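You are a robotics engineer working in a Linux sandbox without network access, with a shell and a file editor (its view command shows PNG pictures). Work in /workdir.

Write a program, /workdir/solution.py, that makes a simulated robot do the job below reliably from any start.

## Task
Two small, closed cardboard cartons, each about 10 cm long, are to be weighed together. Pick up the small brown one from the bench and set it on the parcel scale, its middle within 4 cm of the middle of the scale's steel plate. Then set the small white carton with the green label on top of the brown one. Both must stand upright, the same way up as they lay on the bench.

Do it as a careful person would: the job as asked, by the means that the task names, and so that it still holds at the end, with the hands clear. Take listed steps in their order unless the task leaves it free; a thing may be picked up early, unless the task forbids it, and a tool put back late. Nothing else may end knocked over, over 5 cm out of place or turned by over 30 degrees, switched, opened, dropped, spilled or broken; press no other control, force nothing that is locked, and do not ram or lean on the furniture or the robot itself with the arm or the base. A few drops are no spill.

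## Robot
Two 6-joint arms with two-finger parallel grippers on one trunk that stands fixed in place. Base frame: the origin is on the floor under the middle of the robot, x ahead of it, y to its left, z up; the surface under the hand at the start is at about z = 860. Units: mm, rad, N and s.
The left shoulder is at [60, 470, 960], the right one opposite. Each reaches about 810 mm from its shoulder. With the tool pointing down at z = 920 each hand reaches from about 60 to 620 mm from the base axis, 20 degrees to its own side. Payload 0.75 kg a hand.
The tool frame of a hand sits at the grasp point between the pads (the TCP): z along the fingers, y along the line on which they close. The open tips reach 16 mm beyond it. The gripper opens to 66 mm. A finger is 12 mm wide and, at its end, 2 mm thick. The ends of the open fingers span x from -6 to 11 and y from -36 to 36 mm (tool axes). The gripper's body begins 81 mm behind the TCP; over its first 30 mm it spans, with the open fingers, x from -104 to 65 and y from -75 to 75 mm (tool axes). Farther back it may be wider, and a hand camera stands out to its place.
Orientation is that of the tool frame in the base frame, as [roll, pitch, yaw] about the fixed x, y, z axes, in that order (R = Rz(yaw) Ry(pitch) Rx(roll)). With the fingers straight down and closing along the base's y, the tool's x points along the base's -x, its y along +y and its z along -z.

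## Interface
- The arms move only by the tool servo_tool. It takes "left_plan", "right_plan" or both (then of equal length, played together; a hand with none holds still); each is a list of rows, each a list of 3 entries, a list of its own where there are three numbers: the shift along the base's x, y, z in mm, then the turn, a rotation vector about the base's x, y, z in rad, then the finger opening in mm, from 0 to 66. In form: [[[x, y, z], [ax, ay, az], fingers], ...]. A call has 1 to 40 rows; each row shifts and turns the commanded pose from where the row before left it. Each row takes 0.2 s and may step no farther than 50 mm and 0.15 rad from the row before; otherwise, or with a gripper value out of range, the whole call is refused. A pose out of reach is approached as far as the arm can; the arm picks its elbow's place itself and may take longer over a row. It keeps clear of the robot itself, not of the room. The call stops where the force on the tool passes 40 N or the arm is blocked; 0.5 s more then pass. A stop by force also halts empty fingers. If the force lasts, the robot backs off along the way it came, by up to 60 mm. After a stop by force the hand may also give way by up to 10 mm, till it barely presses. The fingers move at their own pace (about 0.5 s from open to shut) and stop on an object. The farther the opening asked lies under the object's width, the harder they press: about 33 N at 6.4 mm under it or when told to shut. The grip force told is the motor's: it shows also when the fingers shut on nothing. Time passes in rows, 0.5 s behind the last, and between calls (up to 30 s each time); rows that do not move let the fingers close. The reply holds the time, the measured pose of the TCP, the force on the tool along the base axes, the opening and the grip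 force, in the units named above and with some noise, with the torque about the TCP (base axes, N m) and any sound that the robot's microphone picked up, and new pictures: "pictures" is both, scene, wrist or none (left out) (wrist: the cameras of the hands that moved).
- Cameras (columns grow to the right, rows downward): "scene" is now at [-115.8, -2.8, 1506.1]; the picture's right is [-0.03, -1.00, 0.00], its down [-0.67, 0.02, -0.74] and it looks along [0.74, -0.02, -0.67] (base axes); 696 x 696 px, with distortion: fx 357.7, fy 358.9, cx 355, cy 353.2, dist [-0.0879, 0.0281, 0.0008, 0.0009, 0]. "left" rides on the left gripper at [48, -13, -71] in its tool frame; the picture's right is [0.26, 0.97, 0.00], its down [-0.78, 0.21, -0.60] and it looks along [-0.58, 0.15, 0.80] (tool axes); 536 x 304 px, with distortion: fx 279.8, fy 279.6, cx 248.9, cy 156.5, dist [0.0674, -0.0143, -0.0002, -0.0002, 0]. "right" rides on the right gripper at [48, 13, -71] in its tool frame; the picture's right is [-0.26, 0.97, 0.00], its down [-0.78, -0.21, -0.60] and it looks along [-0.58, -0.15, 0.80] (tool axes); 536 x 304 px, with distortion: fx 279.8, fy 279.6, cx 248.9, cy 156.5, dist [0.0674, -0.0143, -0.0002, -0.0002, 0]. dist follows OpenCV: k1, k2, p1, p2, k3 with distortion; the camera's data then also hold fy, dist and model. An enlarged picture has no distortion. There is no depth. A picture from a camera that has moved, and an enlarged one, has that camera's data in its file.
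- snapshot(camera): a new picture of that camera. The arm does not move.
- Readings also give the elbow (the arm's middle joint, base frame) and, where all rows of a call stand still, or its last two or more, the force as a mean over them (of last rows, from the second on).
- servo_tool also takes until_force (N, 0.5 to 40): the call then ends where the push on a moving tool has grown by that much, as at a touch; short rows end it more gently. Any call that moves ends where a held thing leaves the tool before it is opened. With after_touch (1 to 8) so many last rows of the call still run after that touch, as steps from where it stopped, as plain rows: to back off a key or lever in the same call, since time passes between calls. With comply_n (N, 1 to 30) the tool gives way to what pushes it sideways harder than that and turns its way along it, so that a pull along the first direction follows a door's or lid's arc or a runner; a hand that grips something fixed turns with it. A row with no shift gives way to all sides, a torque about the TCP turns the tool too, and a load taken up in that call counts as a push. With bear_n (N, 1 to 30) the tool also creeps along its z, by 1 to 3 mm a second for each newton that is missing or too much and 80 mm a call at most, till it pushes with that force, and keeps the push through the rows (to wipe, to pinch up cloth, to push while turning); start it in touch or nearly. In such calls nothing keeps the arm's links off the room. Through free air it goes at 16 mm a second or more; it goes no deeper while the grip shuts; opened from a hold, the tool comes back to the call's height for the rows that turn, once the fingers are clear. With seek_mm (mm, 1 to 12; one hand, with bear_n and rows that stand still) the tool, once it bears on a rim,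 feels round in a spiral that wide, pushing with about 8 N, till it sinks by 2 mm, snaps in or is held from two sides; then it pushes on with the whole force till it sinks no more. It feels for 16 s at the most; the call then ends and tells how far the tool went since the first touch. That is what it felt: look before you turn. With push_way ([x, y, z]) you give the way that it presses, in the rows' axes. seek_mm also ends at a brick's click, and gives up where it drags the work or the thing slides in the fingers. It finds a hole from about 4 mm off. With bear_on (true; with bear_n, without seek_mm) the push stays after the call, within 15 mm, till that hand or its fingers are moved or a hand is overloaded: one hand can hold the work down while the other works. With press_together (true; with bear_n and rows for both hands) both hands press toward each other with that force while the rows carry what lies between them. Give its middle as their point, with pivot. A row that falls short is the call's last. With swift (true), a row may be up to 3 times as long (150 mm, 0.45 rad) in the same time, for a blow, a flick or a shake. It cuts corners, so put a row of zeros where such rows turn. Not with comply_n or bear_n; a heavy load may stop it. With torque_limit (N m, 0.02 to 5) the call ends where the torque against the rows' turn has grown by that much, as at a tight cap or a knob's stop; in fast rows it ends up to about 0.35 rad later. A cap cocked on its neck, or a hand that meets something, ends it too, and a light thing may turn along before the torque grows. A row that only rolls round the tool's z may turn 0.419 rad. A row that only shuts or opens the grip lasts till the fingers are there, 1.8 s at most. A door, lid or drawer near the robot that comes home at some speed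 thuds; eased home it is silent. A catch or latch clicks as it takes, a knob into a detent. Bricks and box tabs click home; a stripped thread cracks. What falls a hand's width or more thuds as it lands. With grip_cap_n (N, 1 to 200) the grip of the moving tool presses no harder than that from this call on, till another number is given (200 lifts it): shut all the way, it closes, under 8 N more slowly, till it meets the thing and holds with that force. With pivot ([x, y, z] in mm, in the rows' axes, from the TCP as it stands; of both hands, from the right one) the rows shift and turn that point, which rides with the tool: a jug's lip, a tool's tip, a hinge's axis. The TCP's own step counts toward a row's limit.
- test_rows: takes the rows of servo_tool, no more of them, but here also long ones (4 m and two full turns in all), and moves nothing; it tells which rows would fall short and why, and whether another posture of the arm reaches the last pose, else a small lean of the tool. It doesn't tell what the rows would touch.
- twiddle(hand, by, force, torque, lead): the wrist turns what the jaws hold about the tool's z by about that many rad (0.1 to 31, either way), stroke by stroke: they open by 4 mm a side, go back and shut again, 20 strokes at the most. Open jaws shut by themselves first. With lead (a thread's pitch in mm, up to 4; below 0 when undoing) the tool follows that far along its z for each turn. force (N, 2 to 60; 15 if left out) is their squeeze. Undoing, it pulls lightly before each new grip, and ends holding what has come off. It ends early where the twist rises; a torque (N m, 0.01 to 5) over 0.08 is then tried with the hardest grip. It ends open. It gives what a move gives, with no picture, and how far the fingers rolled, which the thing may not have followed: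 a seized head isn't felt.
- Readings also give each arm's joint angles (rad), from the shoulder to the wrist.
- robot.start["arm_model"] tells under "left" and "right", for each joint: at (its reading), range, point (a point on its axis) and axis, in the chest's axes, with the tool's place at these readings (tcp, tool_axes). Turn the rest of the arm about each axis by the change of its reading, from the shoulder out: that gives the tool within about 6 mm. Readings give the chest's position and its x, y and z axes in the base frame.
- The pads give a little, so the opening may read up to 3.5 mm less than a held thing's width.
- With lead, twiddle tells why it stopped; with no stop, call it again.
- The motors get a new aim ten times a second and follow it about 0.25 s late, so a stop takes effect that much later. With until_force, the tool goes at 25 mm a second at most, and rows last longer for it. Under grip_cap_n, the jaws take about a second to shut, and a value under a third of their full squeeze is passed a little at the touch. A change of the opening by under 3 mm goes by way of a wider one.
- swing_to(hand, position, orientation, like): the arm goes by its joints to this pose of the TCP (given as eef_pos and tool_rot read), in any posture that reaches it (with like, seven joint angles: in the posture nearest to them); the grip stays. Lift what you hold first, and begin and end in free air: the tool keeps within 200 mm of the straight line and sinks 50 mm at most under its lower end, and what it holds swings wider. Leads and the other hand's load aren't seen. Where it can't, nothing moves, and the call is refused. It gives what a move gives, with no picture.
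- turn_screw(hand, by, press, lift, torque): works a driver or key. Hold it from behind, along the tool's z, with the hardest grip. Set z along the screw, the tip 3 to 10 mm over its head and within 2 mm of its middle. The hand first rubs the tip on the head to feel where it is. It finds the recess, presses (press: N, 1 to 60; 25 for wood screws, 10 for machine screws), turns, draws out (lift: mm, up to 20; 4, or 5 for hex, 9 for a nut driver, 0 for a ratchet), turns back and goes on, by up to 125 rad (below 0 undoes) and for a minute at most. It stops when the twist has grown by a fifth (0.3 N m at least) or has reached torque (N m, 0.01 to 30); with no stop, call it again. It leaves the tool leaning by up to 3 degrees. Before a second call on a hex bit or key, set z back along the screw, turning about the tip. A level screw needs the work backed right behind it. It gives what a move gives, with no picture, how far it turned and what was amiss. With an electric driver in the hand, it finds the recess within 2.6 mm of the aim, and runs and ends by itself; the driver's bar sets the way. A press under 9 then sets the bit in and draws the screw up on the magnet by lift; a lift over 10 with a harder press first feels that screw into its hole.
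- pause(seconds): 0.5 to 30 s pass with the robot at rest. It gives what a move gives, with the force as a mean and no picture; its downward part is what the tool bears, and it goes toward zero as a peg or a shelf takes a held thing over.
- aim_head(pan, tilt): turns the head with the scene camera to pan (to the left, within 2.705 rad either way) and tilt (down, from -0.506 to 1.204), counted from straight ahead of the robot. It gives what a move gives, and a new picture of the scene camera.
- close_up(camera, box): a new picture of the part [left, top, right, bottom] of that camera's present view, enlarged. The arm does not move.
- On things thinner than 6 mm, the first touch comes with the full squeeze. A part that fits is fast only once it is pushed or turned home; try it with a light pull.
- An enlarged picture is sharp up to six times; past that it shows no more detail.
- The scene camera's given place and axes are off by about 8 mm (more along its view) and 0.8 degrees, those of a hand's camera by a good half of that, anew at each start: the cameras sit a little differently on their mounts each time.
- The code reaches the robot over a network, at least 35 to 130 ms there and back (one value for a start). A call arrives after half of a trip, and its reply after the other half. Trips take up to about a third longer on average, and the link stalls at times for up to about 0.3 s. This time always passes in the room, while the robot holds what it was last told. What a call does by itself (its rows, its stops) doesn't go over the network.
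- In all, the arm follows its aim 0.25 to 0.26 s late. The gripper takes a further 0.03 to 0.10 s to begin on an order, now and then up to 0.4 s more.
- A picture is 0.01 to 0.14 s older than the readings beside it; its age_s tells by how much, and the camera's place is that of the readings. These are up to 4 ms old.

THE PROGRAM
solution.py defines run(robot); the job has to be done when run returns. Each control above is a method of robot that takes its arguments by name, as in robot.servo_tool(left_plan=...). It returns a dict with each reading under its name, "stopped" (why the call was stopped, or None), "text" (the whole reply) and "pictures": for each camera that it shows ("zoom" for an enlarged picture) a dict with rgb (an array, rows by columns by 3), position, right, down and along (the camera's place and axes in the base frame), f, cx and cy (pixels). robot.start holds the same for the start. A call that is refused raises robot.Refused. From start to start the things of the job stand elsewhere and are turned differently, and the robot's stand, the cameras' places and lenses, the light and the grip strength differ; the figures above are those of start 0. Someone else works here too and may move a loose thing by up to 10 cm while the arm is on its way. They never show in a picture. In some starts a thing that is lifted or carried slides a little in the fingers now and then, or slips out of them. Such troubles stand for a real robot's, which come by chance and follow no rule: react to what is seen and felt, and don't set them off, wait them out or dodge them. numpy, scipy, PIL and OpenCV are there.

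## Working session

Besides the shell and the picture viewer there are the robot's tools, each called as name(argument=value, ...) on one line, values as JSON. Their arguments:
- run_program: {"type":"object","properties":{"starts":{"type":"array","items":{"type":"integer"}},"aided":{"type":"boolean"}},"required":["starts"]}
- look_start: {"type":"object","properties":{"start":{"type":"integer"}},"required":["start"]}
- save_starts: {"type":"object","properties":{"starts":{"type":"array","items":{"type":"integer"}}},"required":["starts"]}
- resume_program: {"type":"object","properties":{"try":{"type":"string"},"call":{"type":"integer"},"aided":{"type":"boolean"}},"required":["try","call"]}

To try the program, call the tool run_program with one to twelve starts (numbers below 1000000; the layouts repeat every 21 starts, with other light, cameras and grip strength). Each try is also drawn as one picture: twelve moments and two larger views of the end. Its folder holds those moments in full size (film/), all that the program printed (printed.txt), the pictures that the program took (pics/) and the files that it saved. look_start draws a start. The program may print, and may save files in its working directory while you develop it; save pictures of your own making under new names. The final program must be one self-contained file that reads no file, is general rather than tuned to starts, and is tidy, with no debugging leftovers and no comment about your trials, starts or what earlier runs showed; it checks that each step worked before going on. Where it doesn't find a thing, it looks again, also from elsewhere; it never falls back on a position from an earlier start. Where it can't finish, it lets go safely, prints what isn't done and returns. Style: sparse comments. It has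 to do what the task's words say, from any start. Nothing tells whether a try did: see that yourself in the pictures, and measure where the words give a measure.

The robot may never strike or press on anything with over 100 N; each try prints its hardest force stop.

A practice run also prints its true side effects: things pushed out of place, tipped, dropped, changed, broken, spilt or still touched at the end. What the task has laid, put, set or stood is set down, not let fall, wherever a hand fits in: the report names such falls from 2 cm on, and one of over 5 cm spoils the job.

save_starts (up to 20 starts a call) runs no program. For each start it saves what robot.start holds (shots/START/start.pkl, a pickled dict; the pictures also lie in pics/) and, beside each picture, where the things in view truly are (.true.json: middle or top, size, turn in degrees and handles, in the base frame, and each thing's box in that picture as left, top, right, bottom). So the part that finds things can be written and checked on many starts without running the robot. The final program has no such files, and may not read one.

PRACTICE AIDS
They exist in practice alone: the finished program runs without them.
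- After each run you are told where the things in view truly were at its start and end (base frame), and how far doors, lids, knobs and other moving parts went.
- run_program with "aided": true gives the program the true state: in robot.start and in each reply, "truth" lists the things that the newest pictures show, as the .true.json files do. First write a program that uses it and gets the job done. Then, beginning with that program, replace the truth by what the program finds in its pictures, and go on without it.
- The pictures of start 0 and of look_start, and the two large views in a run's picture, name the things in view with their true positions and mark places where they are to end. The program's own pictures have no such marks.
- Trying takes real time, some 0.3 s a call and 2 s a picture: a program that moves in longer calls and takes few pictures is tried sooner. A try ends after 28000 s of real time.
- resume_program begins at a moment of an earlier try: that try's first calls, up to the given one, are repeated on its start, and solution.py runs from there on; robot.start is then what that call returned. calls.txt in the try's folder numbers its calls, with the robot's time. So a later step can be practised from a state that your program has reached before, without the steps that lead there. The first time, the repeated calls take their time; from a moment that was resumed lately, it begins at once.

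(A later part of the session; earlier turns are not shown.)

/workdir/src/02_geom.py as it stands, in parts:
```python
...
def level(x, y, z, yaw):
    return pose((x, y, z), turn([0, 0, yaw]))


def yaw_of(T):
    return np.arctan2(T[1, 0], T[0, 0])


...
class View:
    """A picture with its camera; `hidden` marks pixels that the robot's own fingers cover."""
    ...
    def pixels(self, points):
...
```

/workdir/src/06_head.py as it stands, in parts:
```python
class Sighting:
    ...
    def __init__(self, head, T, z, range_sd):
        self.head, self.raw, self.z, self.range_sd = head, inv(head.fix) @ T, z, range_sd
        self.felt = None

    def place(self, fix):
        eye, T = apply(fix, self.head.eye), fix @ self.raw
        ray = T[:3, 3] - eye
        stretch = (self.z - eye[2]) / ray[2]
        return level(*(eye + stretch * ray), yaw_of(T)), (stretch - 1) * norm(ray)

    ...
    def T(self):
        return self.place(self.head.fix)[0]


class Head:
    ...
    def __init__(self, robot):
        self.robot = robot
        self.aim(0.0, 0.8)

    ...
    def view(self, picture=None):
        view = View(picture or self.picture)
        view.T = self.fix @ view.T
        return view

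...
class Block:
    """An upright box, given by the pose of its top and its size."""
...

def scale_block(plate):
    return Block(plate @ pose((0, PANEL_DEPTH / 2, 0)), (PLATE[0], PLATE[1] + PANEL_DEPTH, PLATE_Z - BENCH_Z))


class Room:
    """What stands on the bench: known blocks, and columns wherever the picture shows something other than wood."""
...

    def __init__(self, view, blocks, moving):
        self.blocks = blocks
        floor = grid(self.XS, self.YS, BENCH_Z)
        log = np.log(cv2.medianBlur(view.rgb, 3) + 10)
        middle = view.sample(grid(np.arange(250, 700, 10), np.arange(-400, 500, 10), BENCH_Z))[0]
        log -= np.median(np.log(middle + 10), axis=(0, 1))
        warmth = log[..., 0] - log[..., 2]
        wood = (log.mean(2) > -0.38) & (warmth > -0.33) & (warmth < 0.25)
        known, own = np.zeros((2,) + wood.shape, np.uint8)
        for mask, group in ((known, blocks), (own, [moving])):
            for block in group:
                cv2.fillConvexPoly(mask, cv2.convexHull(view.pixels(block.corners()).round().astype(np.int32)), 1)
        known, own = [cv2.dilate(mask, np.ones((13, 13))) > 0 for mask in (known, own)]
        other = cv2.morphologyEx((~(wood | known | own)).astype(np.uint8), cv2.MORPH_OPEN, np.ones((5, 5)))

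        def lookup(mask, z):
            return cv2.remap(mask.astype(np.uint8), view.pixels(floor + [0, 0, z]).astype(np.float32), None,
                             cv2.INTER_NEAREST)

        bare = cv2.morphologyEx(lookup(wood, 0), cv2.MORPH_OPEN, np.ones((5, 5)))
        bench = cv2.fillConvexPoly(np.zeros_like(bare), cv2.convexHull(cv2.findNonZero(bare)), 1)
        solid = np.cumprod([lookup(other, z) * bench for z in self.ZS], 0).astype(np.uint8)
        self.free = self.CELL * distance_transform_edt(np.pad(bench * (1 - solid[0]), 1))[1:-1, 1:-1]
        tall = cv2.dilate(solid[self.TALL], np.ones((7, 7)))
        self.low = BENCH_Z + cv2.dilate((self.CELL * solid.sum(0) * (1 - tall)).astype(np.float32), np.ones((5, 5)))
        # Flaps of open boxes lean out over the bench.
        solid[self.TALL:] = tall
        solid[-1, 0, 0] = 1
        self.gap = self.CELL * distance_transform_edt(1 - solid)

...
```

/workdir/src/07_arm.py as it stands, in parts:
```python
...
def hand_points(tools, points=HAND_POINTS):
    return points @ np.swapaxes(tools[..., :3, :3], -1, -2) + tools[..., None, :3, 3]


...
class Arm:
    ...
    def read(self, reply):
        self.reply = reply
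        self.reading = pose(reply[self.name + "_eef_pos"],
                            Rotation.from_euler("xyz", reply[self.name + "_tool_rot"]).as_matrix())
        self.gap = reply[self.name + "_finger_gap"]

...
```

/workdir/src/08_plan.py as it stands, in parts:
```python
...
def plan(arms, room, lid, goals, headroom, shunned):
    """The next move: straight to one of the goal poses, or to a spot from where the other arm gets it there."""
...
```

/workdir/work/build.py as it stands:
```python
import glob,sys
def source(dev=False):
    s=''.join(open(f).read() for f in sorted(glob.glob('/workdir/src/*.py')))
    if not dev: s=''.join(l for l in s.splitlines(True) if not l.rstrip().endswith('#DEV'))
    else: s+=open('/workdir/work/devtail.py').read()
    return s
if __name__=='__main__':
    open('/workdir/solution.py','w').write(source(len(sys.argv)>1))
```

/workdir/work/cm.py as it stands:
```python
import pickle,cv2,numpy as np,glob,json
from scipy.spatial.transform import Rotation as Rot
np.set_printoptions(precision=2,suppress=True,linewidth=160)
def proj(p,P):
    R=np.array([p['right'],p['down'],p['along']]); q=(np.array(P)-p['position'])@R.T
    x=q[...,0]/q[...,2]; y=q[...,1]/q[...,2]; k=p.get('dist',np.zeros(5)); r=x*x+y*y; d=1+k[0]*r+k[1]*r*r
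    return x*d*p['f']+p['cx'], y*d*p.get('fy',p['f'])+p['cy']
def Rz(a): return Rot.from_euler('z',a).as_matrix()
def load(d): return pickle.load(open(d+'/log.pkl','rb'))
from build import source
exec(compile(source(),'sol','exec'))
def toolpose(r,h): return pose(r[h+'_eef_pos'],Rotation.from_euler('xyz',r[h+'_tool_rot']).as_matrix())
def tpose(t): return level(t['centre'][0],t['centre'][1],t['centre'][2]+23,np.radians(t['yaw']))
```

```bash
cd /workdir && cat work/t4.py; cat work/t3.py | head -60; cat src/01_print.py; ls shots/0 shots/0/pics; cat shots/0/pics/*scene*.true.json | head -c 2500
```

```text
import sys,time; sys.path.insert(0,'work')
from cm import *
class FR: pass
def mk(i):
    r=FR(); r.start=pickle.load(open(f'shots/{i}/start.pkl','rb')); return r
ims=[]
for i in range(4):
    D=dict(load(f'runs/004_start{i}')); T=[tpose(x) for x in D['park']['truth'] if x['name']=='spares carton']
    v=View(D['park']['pictures']['scene']); c=plate_candidates(v,(480,-50),330,np.radians(np.arange(0,180,6)))[0][1]; c=face_panel(v,fit_plate(v,c)[0])
    T=[cc.search_near(View(r['pictures']['zoom']),t,60)[0] for cc,t,r in zip((BROWN,WHITE),T,[r for t,r in load(f'runs/004_start{i}') if t=='cu'])]
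    t0=time.time(); room=Room(v,[scale_block(c),Block(T[0],CARTON)],Block(T[1],CARTON)); print(time.time()-t0)
    a=np.dstack([np.clip(room.free*2,0,255),np.clip((room.low-860)*2,0,255),255*(room.gap[16]==0)]).astype('u1')
    b=v.sample(grid(room.XS,room.YS,860))[0][...,::-1].astype('u1')
    ims.append(cv2.resize(np.vstack([np.rot90(x).transpose(0,1,2)[:,::-1] for x in(b,a)]),None,fx=2.5,fy=2.5,interpolation=0))
cv2.imwrite('work/m.png',np.hstack(ims))
import sys,time; sys.path.insert(0,'work')
from cm import *
from scipy.optimize import least_squares
ims=[]
for i in range(4):
    L=load(f'runs/004_start{i}'); D=dict(L)
    T=[x for x in L[1][1]['truth'] if x['name']=='spares carton']; P=[x for x in L[1][1]['truth'] if 'top' in x][0]
    cu=[r['pictures']['zoom'] for t,r in L if t=='cu']
    obs=[]
    for k,c in enumerate((BROWN,WHITE)):
        G=tpose(T[k]); v=View(cu[k]); F,s=c.search_near(v,G,60)
        print(i,c.name,'scene %.2f'%s,F[:3,3]-G[:3,3],np.degrees(rotvec(F@inv(G))))
    t0=time.time(); v=View(D['park']['pictures']['scene']); c=plate_candidates(v,(480,-50),330,np.radians(np.arange(0,180,3))); print([(round(s,2),T[:2,3].round().tolist(),round(np.degrees(yaw_of(T)))) for s,T in c[:4]],time.time()-t0)
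    v=View(D['cus']['pictures']['zoom']); F,q=fit_plate(v,c[0][1]); F=face_panel(v,F); print('  plate',F[:3,3]-P['top'],np.degrees(yaw_of(F)),P['yaw'],q)
    im=v.rgb[...,::-1].astype('u1').copy()
    for z in(0,-PLATE_RIM): cv2.polylines(im,[(v.pixels(apply(F,[[145,135,z],[-145,135,z],[-145,-135,z],[145,-135,z]]))*16).astype('i4')],True,(0,255,0),1,16,4)
    ims.append(im[130:560])
    cam=HandCamera(1); cam.calibrate(D['park']['pictures']['left'],66)
    for k,c in enumerate((BROWN,WHITE)):
        G=tpose(T[k])
        for j in(2,1,0):
            r=D[f'hov{k}_{j}']; v=cam.view(r['pictures']['left'],toolpose(r,'left'),r['left_finger_gap'])
            F,s=c.search_near(v,G,50)
            tool=toolpose(r,'left'); true=G@inv(F)@tool
            print('    hand %.2f'%s,'tcp err',true[:3,3]-tool[:3,3],'rot err',np.degrees(rotvec(true@inv(tool))))
cv2.imwrite('work/m.png',np.vstack([np.hstack(ims[:2]),np.hstack(ims[2:])]))
# The print on each lid's label, one character per square millimetre.
SHADES = " .:-=+*#%@"
BROWN_PRINT = """
..                                                                 .........
..                                                                    .. ...
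..  :-.  .-. -----.     :----:.-::-----------=::-..--. .-: .:-=-.. .:-=-:. .
   .%@=  :@+.%@%%%%-   .#@%%%*:%*=%%@@%%%%%@%%++%-=@%: =%=.=%%%%*:.-#%%%#-.
   =%#*  :@+.%*..-%*   .##....:@*..:%*....+@=..+@-=@@+.=%=-%#-:+%+.*@=:=*-.
  .#*=%: :@+.%*. :%*   .##. . :@*  :%*    +@-  +@-=@#%-=%=*@-  .-:.+@*-::. .
  :@=.%= :@+.%%##%#:   .#@###+:@*  :%*    +@-  +@-=%=#*=%=*%:.-+*=.:*%@%*-.
 .+@#*%#.:@+.%#=*@=    .#%===-:@*  .%*    +@-  +@-=%-+%*%=*%-.=#%#:..:=*@*.
 .%%++*%::@+.%* .##.   .##    :@*  .%*    +@-  +%-=%::#@@-=@*:.:##-++:.-%#.
 -@=  .%+:@+.%*  -@+   .##    :%*  :%*    +@-  +%-=%: =@@-.*%##%%+:+%%#%%=.
 -+.   ==.+:.+-   ==    ==    .+-  .+-    -+.  -+::+. .++: .-++=-. .-+*+-.
                                                                     ...


"""
WHITE_PRINT = """
         .
      :=+*+=.   :-------:.:=-.   :-:  .:=++=:     .-++=-.   .--===--:.
     :*%%%%%#- .#@@@@@@@+:*@@+.  =%*..+%@@@@%+   -#@@@@@*:  -%@@@@@%*-.
    .+%#+-=#%*..#@*=====-.*@@%-  =@*.:%@+--*@%: :#@#=-=%@#. -%%#++*#%*-.
    .+%*: .:=- .#%=      .*@@@*. =@*.-%%:  .==. +@#:   :%@= -%*-..:+#*-.
    .+%%+-..   .#%=      .*@#%%-.=@*.-%@*-.    .#@+     *@* -@*-..:+%*-.
     -*%%%#*-. .#@#*****:.*@++@#:=@*..+@@@%*=. :%@=     +@#.=@%*++*%%*:
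      :=*#%%%+ .#@%%%%%#-.*@+-#%=+@*. .-*#%@@#::%@-     =@#.=@@@@@@%*:.
        .:-*%%:.#%+..... .*%+.=%#*@*.    .:+%@+.#@=     +@#.-@%*+*%#=.
    .-=:   -#%-.#%=      .*%+..*@%@*.:=-   .*@*.*@#.   .#@+ -@%-.-*%*-.
    :*%*-::+%%:.#%+::::::.*%+  -%@@*.+@%-..-#@+ -%@+:.:*@%: -@%-..=##+:
    .=#%%#%%%*..#%%%%%%%#-*%+  .*@@*.:#@@%%%@#:  =%@%%%@%-  -@%:..:*%#=.
     .-+###*=:  =*******+:=+-   :++=  :+##%#+:    :+###+:   :*+.  .-++-.
       .....                             ...         .
"""
shots/0:
pics
start.pkl

shots/0/pics:
000_left.json
000_left.png
000_left.true.json
000_right.json
000_right.png
000_right.true.json
000_scene.json
000_scene.png
000_scene.true.json
{"time_s": 0.0, "things": [{"name": "spares carton", "centre": [302.0, 240.0, 882.0], "size": [100.0, 60.0, 45.0], "yaw": 68.0, "tilt": 0, "foot_top_z": [860.0, 905.0], "box": [203, 421, 263, 469]}, {"name": "parcel scale", "top": [396.0, -200.0, 916.0], "size": [270.0, 250.0], "yaw": -179.0}, {"name": "spares carton", "centre": [503.0, 133.0, 882.0], "size": [100.0, 60.0, 45.0], "yaw": 111.0, "tilt": 0, "foot_top_z": [860.0, 905.0], "box": [271, 355, 317, 393]}, {"name": "tare key", "centre": [302.0, -34.0, 900.0], "handles": [[302.0, -34.0, 901.0]], "moves": "slides", "axis": [0.0, 0.0, -1.0], "now": -0.0, "shut_open": [0.0, 2.0], "box": [361, 434, 370, 441]}, {"name": "parcel scale", "centre": [395.0, -168.0, 888.0], "size": [290.0, 335.0, 56.0], "yaw": -179.0, "tilt": 0, "foot_top_z": [860.0, 916.0], "box": [348, 350, 523, 467]}, {"name": "label drawer", "centre": [379.0, -40.0, 723.0], "handles": [[191.0, -40.0, 735.0]], "moves": "slides", "axis": [-1.0, 0.0, 0.0], "now": 0.0, "shut_open": [0.0, 360.0], "box": [262, 500, 475, 514]}, {"name": "tape measure", "centre": [239.0, -400.0, 893.0], "size": [72.0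, 32.0, 67.0], "yaw": -90.0, "tilt": 1, "foot_top_z": [860.0, 927.0], "box": [529, 443, 574, 477]}, {"name": "front carton flap", "centre": [714.0, 300.0, 1038.0], "handles": [[701.0, 300.0, 1071.0]], "moves": "turns", "axis": [0.0, -1.0, 0.0], "pivot": [732.0, 300.0, 993.0], "now": 112.0, "shut_open": [0.0, 112.0], "box": [183, 262, 286, 288]}]}
```

View /workdir/start0/pics/000_scene.png

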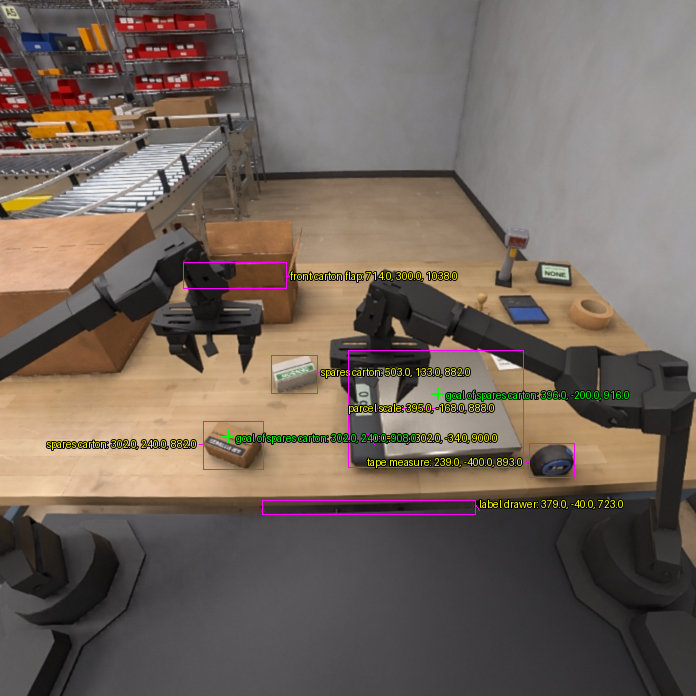

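```bash
cd /workdir && python - <<'E'
s=open('src/06_head.py').read()
s=s.replace("""        other = cv2.morphologyEx((~(wood | known | own)).astype(np.uint8), cv2.MORPH_OPEN, np.ones((5, 5)))
""","""        other = cv2.morphologyEx((~(wood | known | own)).astype(np.uint8), cv2.MORPH_OPEN, np.ones((5, 5)))
        other |= ~largest(other == 0) & (cv2.morphologyEx(other, cv2.MORPH_CLOSE, np.ones((25, 25))) > 0)
""")
s=s.replace("""        bare = cv2.morphologyEx(lookup(wood, 0), cv2.MORPH_OPEN, np.ones((5, 5)))
        bench = cv2.fillConvexPoly(np.zeros_like(bare), cv2.convexHull(cv2.findNonZero(bare)), 1)
""","""        bare = largest(cv2.morphologyEx(lookup(wood | known | own, 0), cv2.MORPH_OPEN, np.ones((5, 5))))
        hull = cv2.convexHull(cv2.findNonZero((bare & lookup(wood & ~known & ~own, 0)).astype(np.uint8)))
        bench = cv2.erode(cv2.fillConvexPoly(np.zeros(bare.shape, np.uint8), hull, 1), np.ones((3, 3)))
""")
s=s.replace("""def scale_block(plate):""","""def largest(mask):
    labels = cv2.connectedComponents(mask.astype(np.uint8))[1]
    return labels == np.bincount(labels[labels > 0], minlength=2).argmax()


def scale_block(plate):""")
open('src/06_head.py','w').write(s)
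E
python work/t4.py
```

```text
0.23598122596740723
0.1499168872833252
0.18737363815307617
0.20231389999389648
```

View /workdir/work/m.png

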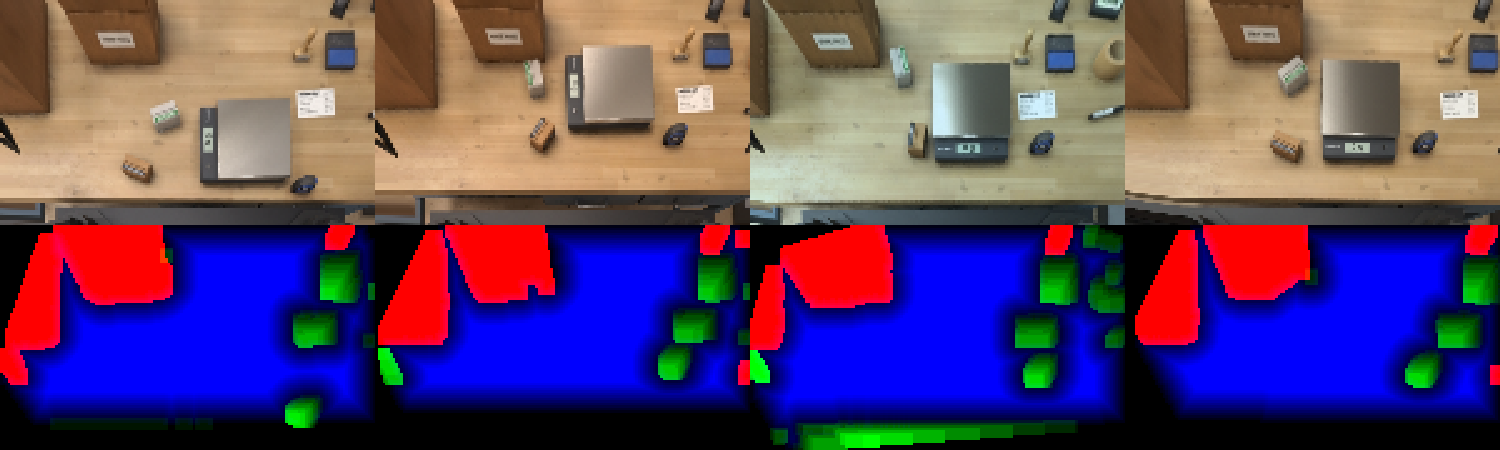

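```bash
cd /workdir && python - <<'E'
s=open('src/06_head.py').read()
a=s.index("        bare = largest("); b=s.index("        solid = np.cumprod")
s=s[:a]+"""        bare = largest(cv2.morphologyEx(lookup(wood, 0), cv2.MORPH_OPEN, np.ones((5, 5))))
        bench = (np.cumsum(bare, 1) > 2).astype(np.uint8)
"""+s[b:]
s=s.replace("def __init__(self, view, blocks, moving):","def __init__(self, view, blocks, ignored):")
a=s.index("        known, own = np.zeros((2,)"); b=s.index("        other |=")
s=s[:a]+"""        known = np.zeros(wood.shape, np.uint8)
        for corners in [block.corners() for block in blocks] + ignored:
            cv2.fillConvexPoly(known, cv2.convexHull(view.pixels(corners).round().astype(np.int32)), 1)
        other = ~wood & (cv2.dilate(known, np.ones((13, 13))) == 0)
        other = cv2.morphologyEx(other.astype(np.uint8), cv2.MORPH_OPEN, np.ones((5, 5)))
"""+s[b:]
s=s.replace("lookup(wood, 0), cv2.MORPH_OPEN","lookup(other == 0, 0), cv2.MORPH_OPEN")
open('src/06_head.py','w').write(s)
s=open('work/t4.py').read()
s=s.replace("Block(T[1],CARTON));","[Block(T[1],CARTON).corners()]+[hand_points(toolpose(D['park'],h)) for h in SIDE]);")
open('work/t4.py','w').write(s)
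E
python work/t4.py
```

```text
0.2548394203186035
0.19083642959594727
0.18554019927978516
0.1411440372467041
```

View /workdir/work/m.png

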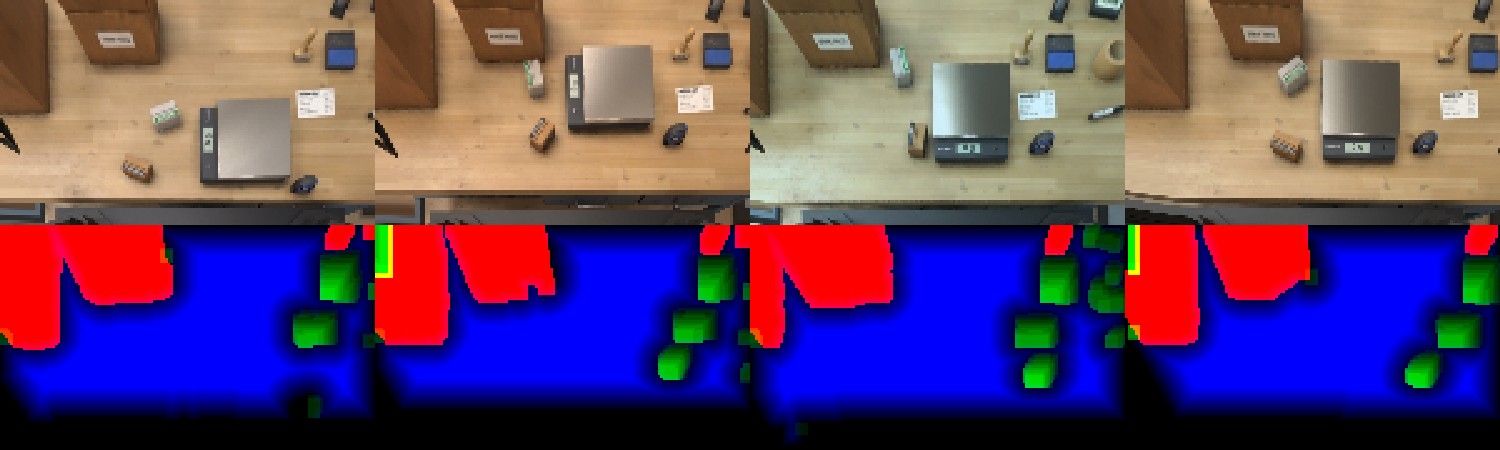

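```bash
cd /workdir && python - <<'E'
s=open('src/06_head.py').read()
s=s.replace("""        bench = (np.cumsum(bare, 1) > 2).astype(np.uint8)
""","""        bench = cv2.morphologyEx((np.cumsum(bare, 1) > 2).astype(np.uint8), cv2.MORPH_CLOSE, np.ones((21, 1)))
""")
open('src/06_head.py','w').write(s)
E
cat > work/t5.py <<'E'
import sys,time; sys.path.insert(0,'work')
from cm import *
class FR: pass
def truth(i):
    th=json.load(open(f'shots/{i}/pics/000_scene.true.json'))['things']
    C=[tpose(x) for x in th if x['name']=='spares carton']; P=[x for x in th if 'top' in x][0]
    B=[x for x in th if x['name']=='parcel scale' and 'centre' in x][0]
    T=level(*P['top'],np.radians(P['yaw']))
    if (np.array(B['centre'])-P['top'])@T[:3,1]<0: T=T@HALF_TURN
    return C,T
if __name__=='__main__':
  D=dict(load('runs/004_start0')); v=View(D['park']['pictures']['scene'])
  C0,P0=truth(0)
  for i in range(21):
    r=FR(); r.start=pickle.load(open(f'shots/{i}/start.pkl','rb'))
    C,P=truth(i)
    if len(C)<2: print(i,'hidden'); continue
    arms=[Arm(r,n) for n in SIDE]
    lids=list(C); k=0; out=''
    for step in range(8):
        room=Room(v,[scale_block(P),Block(lids[1-k],CARTON)],[Block(c,CARTON).corners() for c in C0]+[scale_block(P0).corners()]+[hand_points(toolpose(D['park'],h)) for h in SIDE])
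        goals=[P@level(0,0,LID,y) for y in np.arange(24)*np.pi/12] if k==0 else [lids[0]@level(0,0,45,y) for y in (0,np.pi)]
        t0=time.time(); m=plan(arms,room,lids[k],goals,(30,75) if k==0 else (30,),[]); dt=time.time()-t0
        if m is None: out+=' NONE'; break
        out+=' | %s%s c%.1f t%d s%d d%d l%.1f (%d,%d,%d) %.1fs'%('bw'[k],m.arm.name[0].upper(),m.cost,round(np.degrees(m.grasp[0])),m.grasp[1],m.grasp[2],m.grasp[3],m.place[0,3],m.place[1,3],np.degrees(yaw_of(m.place)),dt)
        lids[k]=m.place
        if m.final: k+=1
        if k==2: break
    print(i,out)
E
python work/t5.py
```

```text
0  | bL c5.0 t0 s0 d17 l0.0 (320,90,-90) 2.3s | bR c0.9 t20 s0 d17 l0.0 (396,-200,0) 0.7s | wL c5.1 t5 s0 d17 l0.0 (320,90,-90) 1.6s | wR c0.9 t20 s0 d17 l0.0 (396,-200,0) 0.2s
1  | bL c5.3 t0 s0 d17 l0.0 (410,90,59) 2.7s | bR c1.8 t35 s0 d17 l0.0 (630,-175,17) 0.4s | wL c12.6 t50 s-12 d17 l0.0 (410,90,-120) 2.2s | wR c1.9 t35 s0 d17 l0.0 (630,-175,17) 0.2s
2  | bL c7.1 t20 s0 d17 l0.0 (320,150,-120) 1.6s | bR c2.0 t35 s0 d17 l0.0 (543,-92,0) 0.4s | wL c15.2 t55 s-12 d17 l0.0 (320,150,-120) 1.4s | wR c2.0 t35 s0 d17 l0.0 (543,-92,0) 0.2s
3  | bR c2.2 t35 s0 d17 l0.0 (540,-150,90) 0.4s | wL c10.0 t40 s-12 d17 l0.0 (350,90,29) 1.7s | wR c1.5 t30 s0 d17 l0.0 (540,-150,90) 0.2s
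4  | bL c4.1 t0 s0 d17 l0.0 (320,60,-90) 1.7s | bR c0.4 t15 s0 d17 l0.0 (440,-188,-62) 0.7s | wL c4.0 t0 s0 d17 l0.0 (320,60,-90) 1.8s | wR c0.4 t15 s0 d17 l0.0 (440,-188,117) 0.2s
5  | bL c8.7 t10 s0 d10 l0.0 (290,90,-90) 1.6s | bR c0.7 t20 s0 d17 l0.0 (400,-140,-47) 0.7s | wL c5.0 t45 s-12 d17 l0.0 (400,-140,-47) 1.5s
6  | bL c5.7 t0 s0 d17 l0.0 (320,150,-105) 1.7s | bR c2.0 t35 s0 d17 l0.0 (524,-117,84) 0.4s | wL c17.0 t45 s0 d17 l0.0 (320,150,-105) 1.3s | wR c2.0 t35 s0 d17 l0.0 (524,-117,84) 0.2s
7  | bL c3.9 t0 s0 d17 l0.0 (320,60,-75) 2.0s | bR c0.5 t15 s0 d17 l0.0 (457,-196,-67) 0.7s | wL c4.4 t5 s0 d17 l0.0 (320,60,-75) 1.9s | wR c0.5 t15 s0 d17 l0.0 (457,-196,-67) 0.2s
8  | bL c4.3 t45 s-12 d17 l0.0 (466,-94,-60) 1.5s | wL c13.3 t45 s0 d10 l0.0 (466,-94,-60) 1.3s
9  | bL c5.8 t0 s0 d17 l0.0 (320,150,59) 1.6s | bR c2.0 t35 s0 d17 l0.0 (561,-76,25) 0.3s | wL c7.5 t30 s0 d17 l0.0 (320,150,-120) 1.5s | wR c2.0 t35 s0 d17 l0.0 (561,-76,25) 0.2s
10  | bL c6.4 t0 s0 d17 l0.0 (290,90,-90) 1.4s | bR c0.7 t20 s0 d17 l0.0 (485,-161,9) 0.5s | wL c5.2 t5 s0 d17 l0.0 (320,120,-120) 1.4s | wR c1.2 t30 s0 d17 l0.0 (485,-161,9) 0.1s
11  | bL c6.1 t0 s0 d17 l0.0 (380,120,45) 2.0s | bR c2.7 t40 s0 d17 l0.0 (601,-73,31) 2.2s | wL c7.7 t20 s0 d17 l0.0 (380,120,45) 2.0s | wR c3.1 t40 s0 d17 l0.0 (601,-73,31) 2.1s
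12  | bR c3.4 t-10 s0 d17 l0.0 (416,-171,-67) 1.9s | wL c4.7 t5 s0 d17 l0.0 (320,90,-105) 1.7s | wR c0.7 t20 s0 d17 l0.0 (416,-171,112) 0.2s
13  | bL c3.5 t40 s-12 d17 l0.0 (480,-67,-58) 1.4s | wL c4.4 t40 s-12 d17 l0.0 (480,-67,-58) 1.5s
14  | bR c0.9 t25 s0 d17 l0.0 (498,-131,92) 0.5s | wL c5.6 t15 s0 d17 l0.0 (320,120,-105) 1.6s | wR c1.2 t30 s0 d17 l0.0 (498,-131,92) 0.2s
15  | bL c4.7 t0 s0 d17 l0.0 (320,90,-105) 1.6s | bR c0.9 t25 s0 d17 l0.0 (552,-127,21) 0.3s | wL c5.2 t10 s0 d17 l0.0 (320,90,-105) 1.7s | wR c0.9 t25 s0 d17 l0.0 (552,-127,21) 0.2s
16  | bR c2.5 t40 s0 d17 l0.0 (397,-113,86) 1.4s | wL c5.7 t50 s-12 d17 l0.0 (397,-113,-94) 1.2s
17  | bL c5.2 t-5 s0 d17 l0.0 (350,30,15) 1.8s | bR c0.4 t15 s0 d17 l0.0 (504,-169,-19) 0.4s | wL c5.6 t25 s0 d17 l0.0 (350,30,15) 2.0s | wR c0.4 t15 s0 d17 l0.0 (504,-169,-19) 0.2s
18  | bL c3.1 t35 s-12 d17 l0.0 (487,-38,-55) 1.6s | wL c2.7 t40 s0 d17 l0.0 (487,-38,-55) 0.2s
19  | bL c4.6 t0 s0 d17 l0.0 (350,90,59) 2.0s | bR c0.9 t25 s0 d17 l0.0 (552,-124,19) 0.4s | wL c4.8 t5 s0 d17 l0.0 (350,60,-120) 2.0s | wR c0.9 t25 s0 d17 l0.0 (552,-124,19) 0.2s
20  | bR c3.0 t40 s0 d17 l0.0 (493,-134,-26) 1.7s | wL c5.3 t5 s0 d17 l0.0 (320,120,-105) 1.8s | wR c1.2 t30 s0 d17 l0.0 (493,-134,-26) 0.2s
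```

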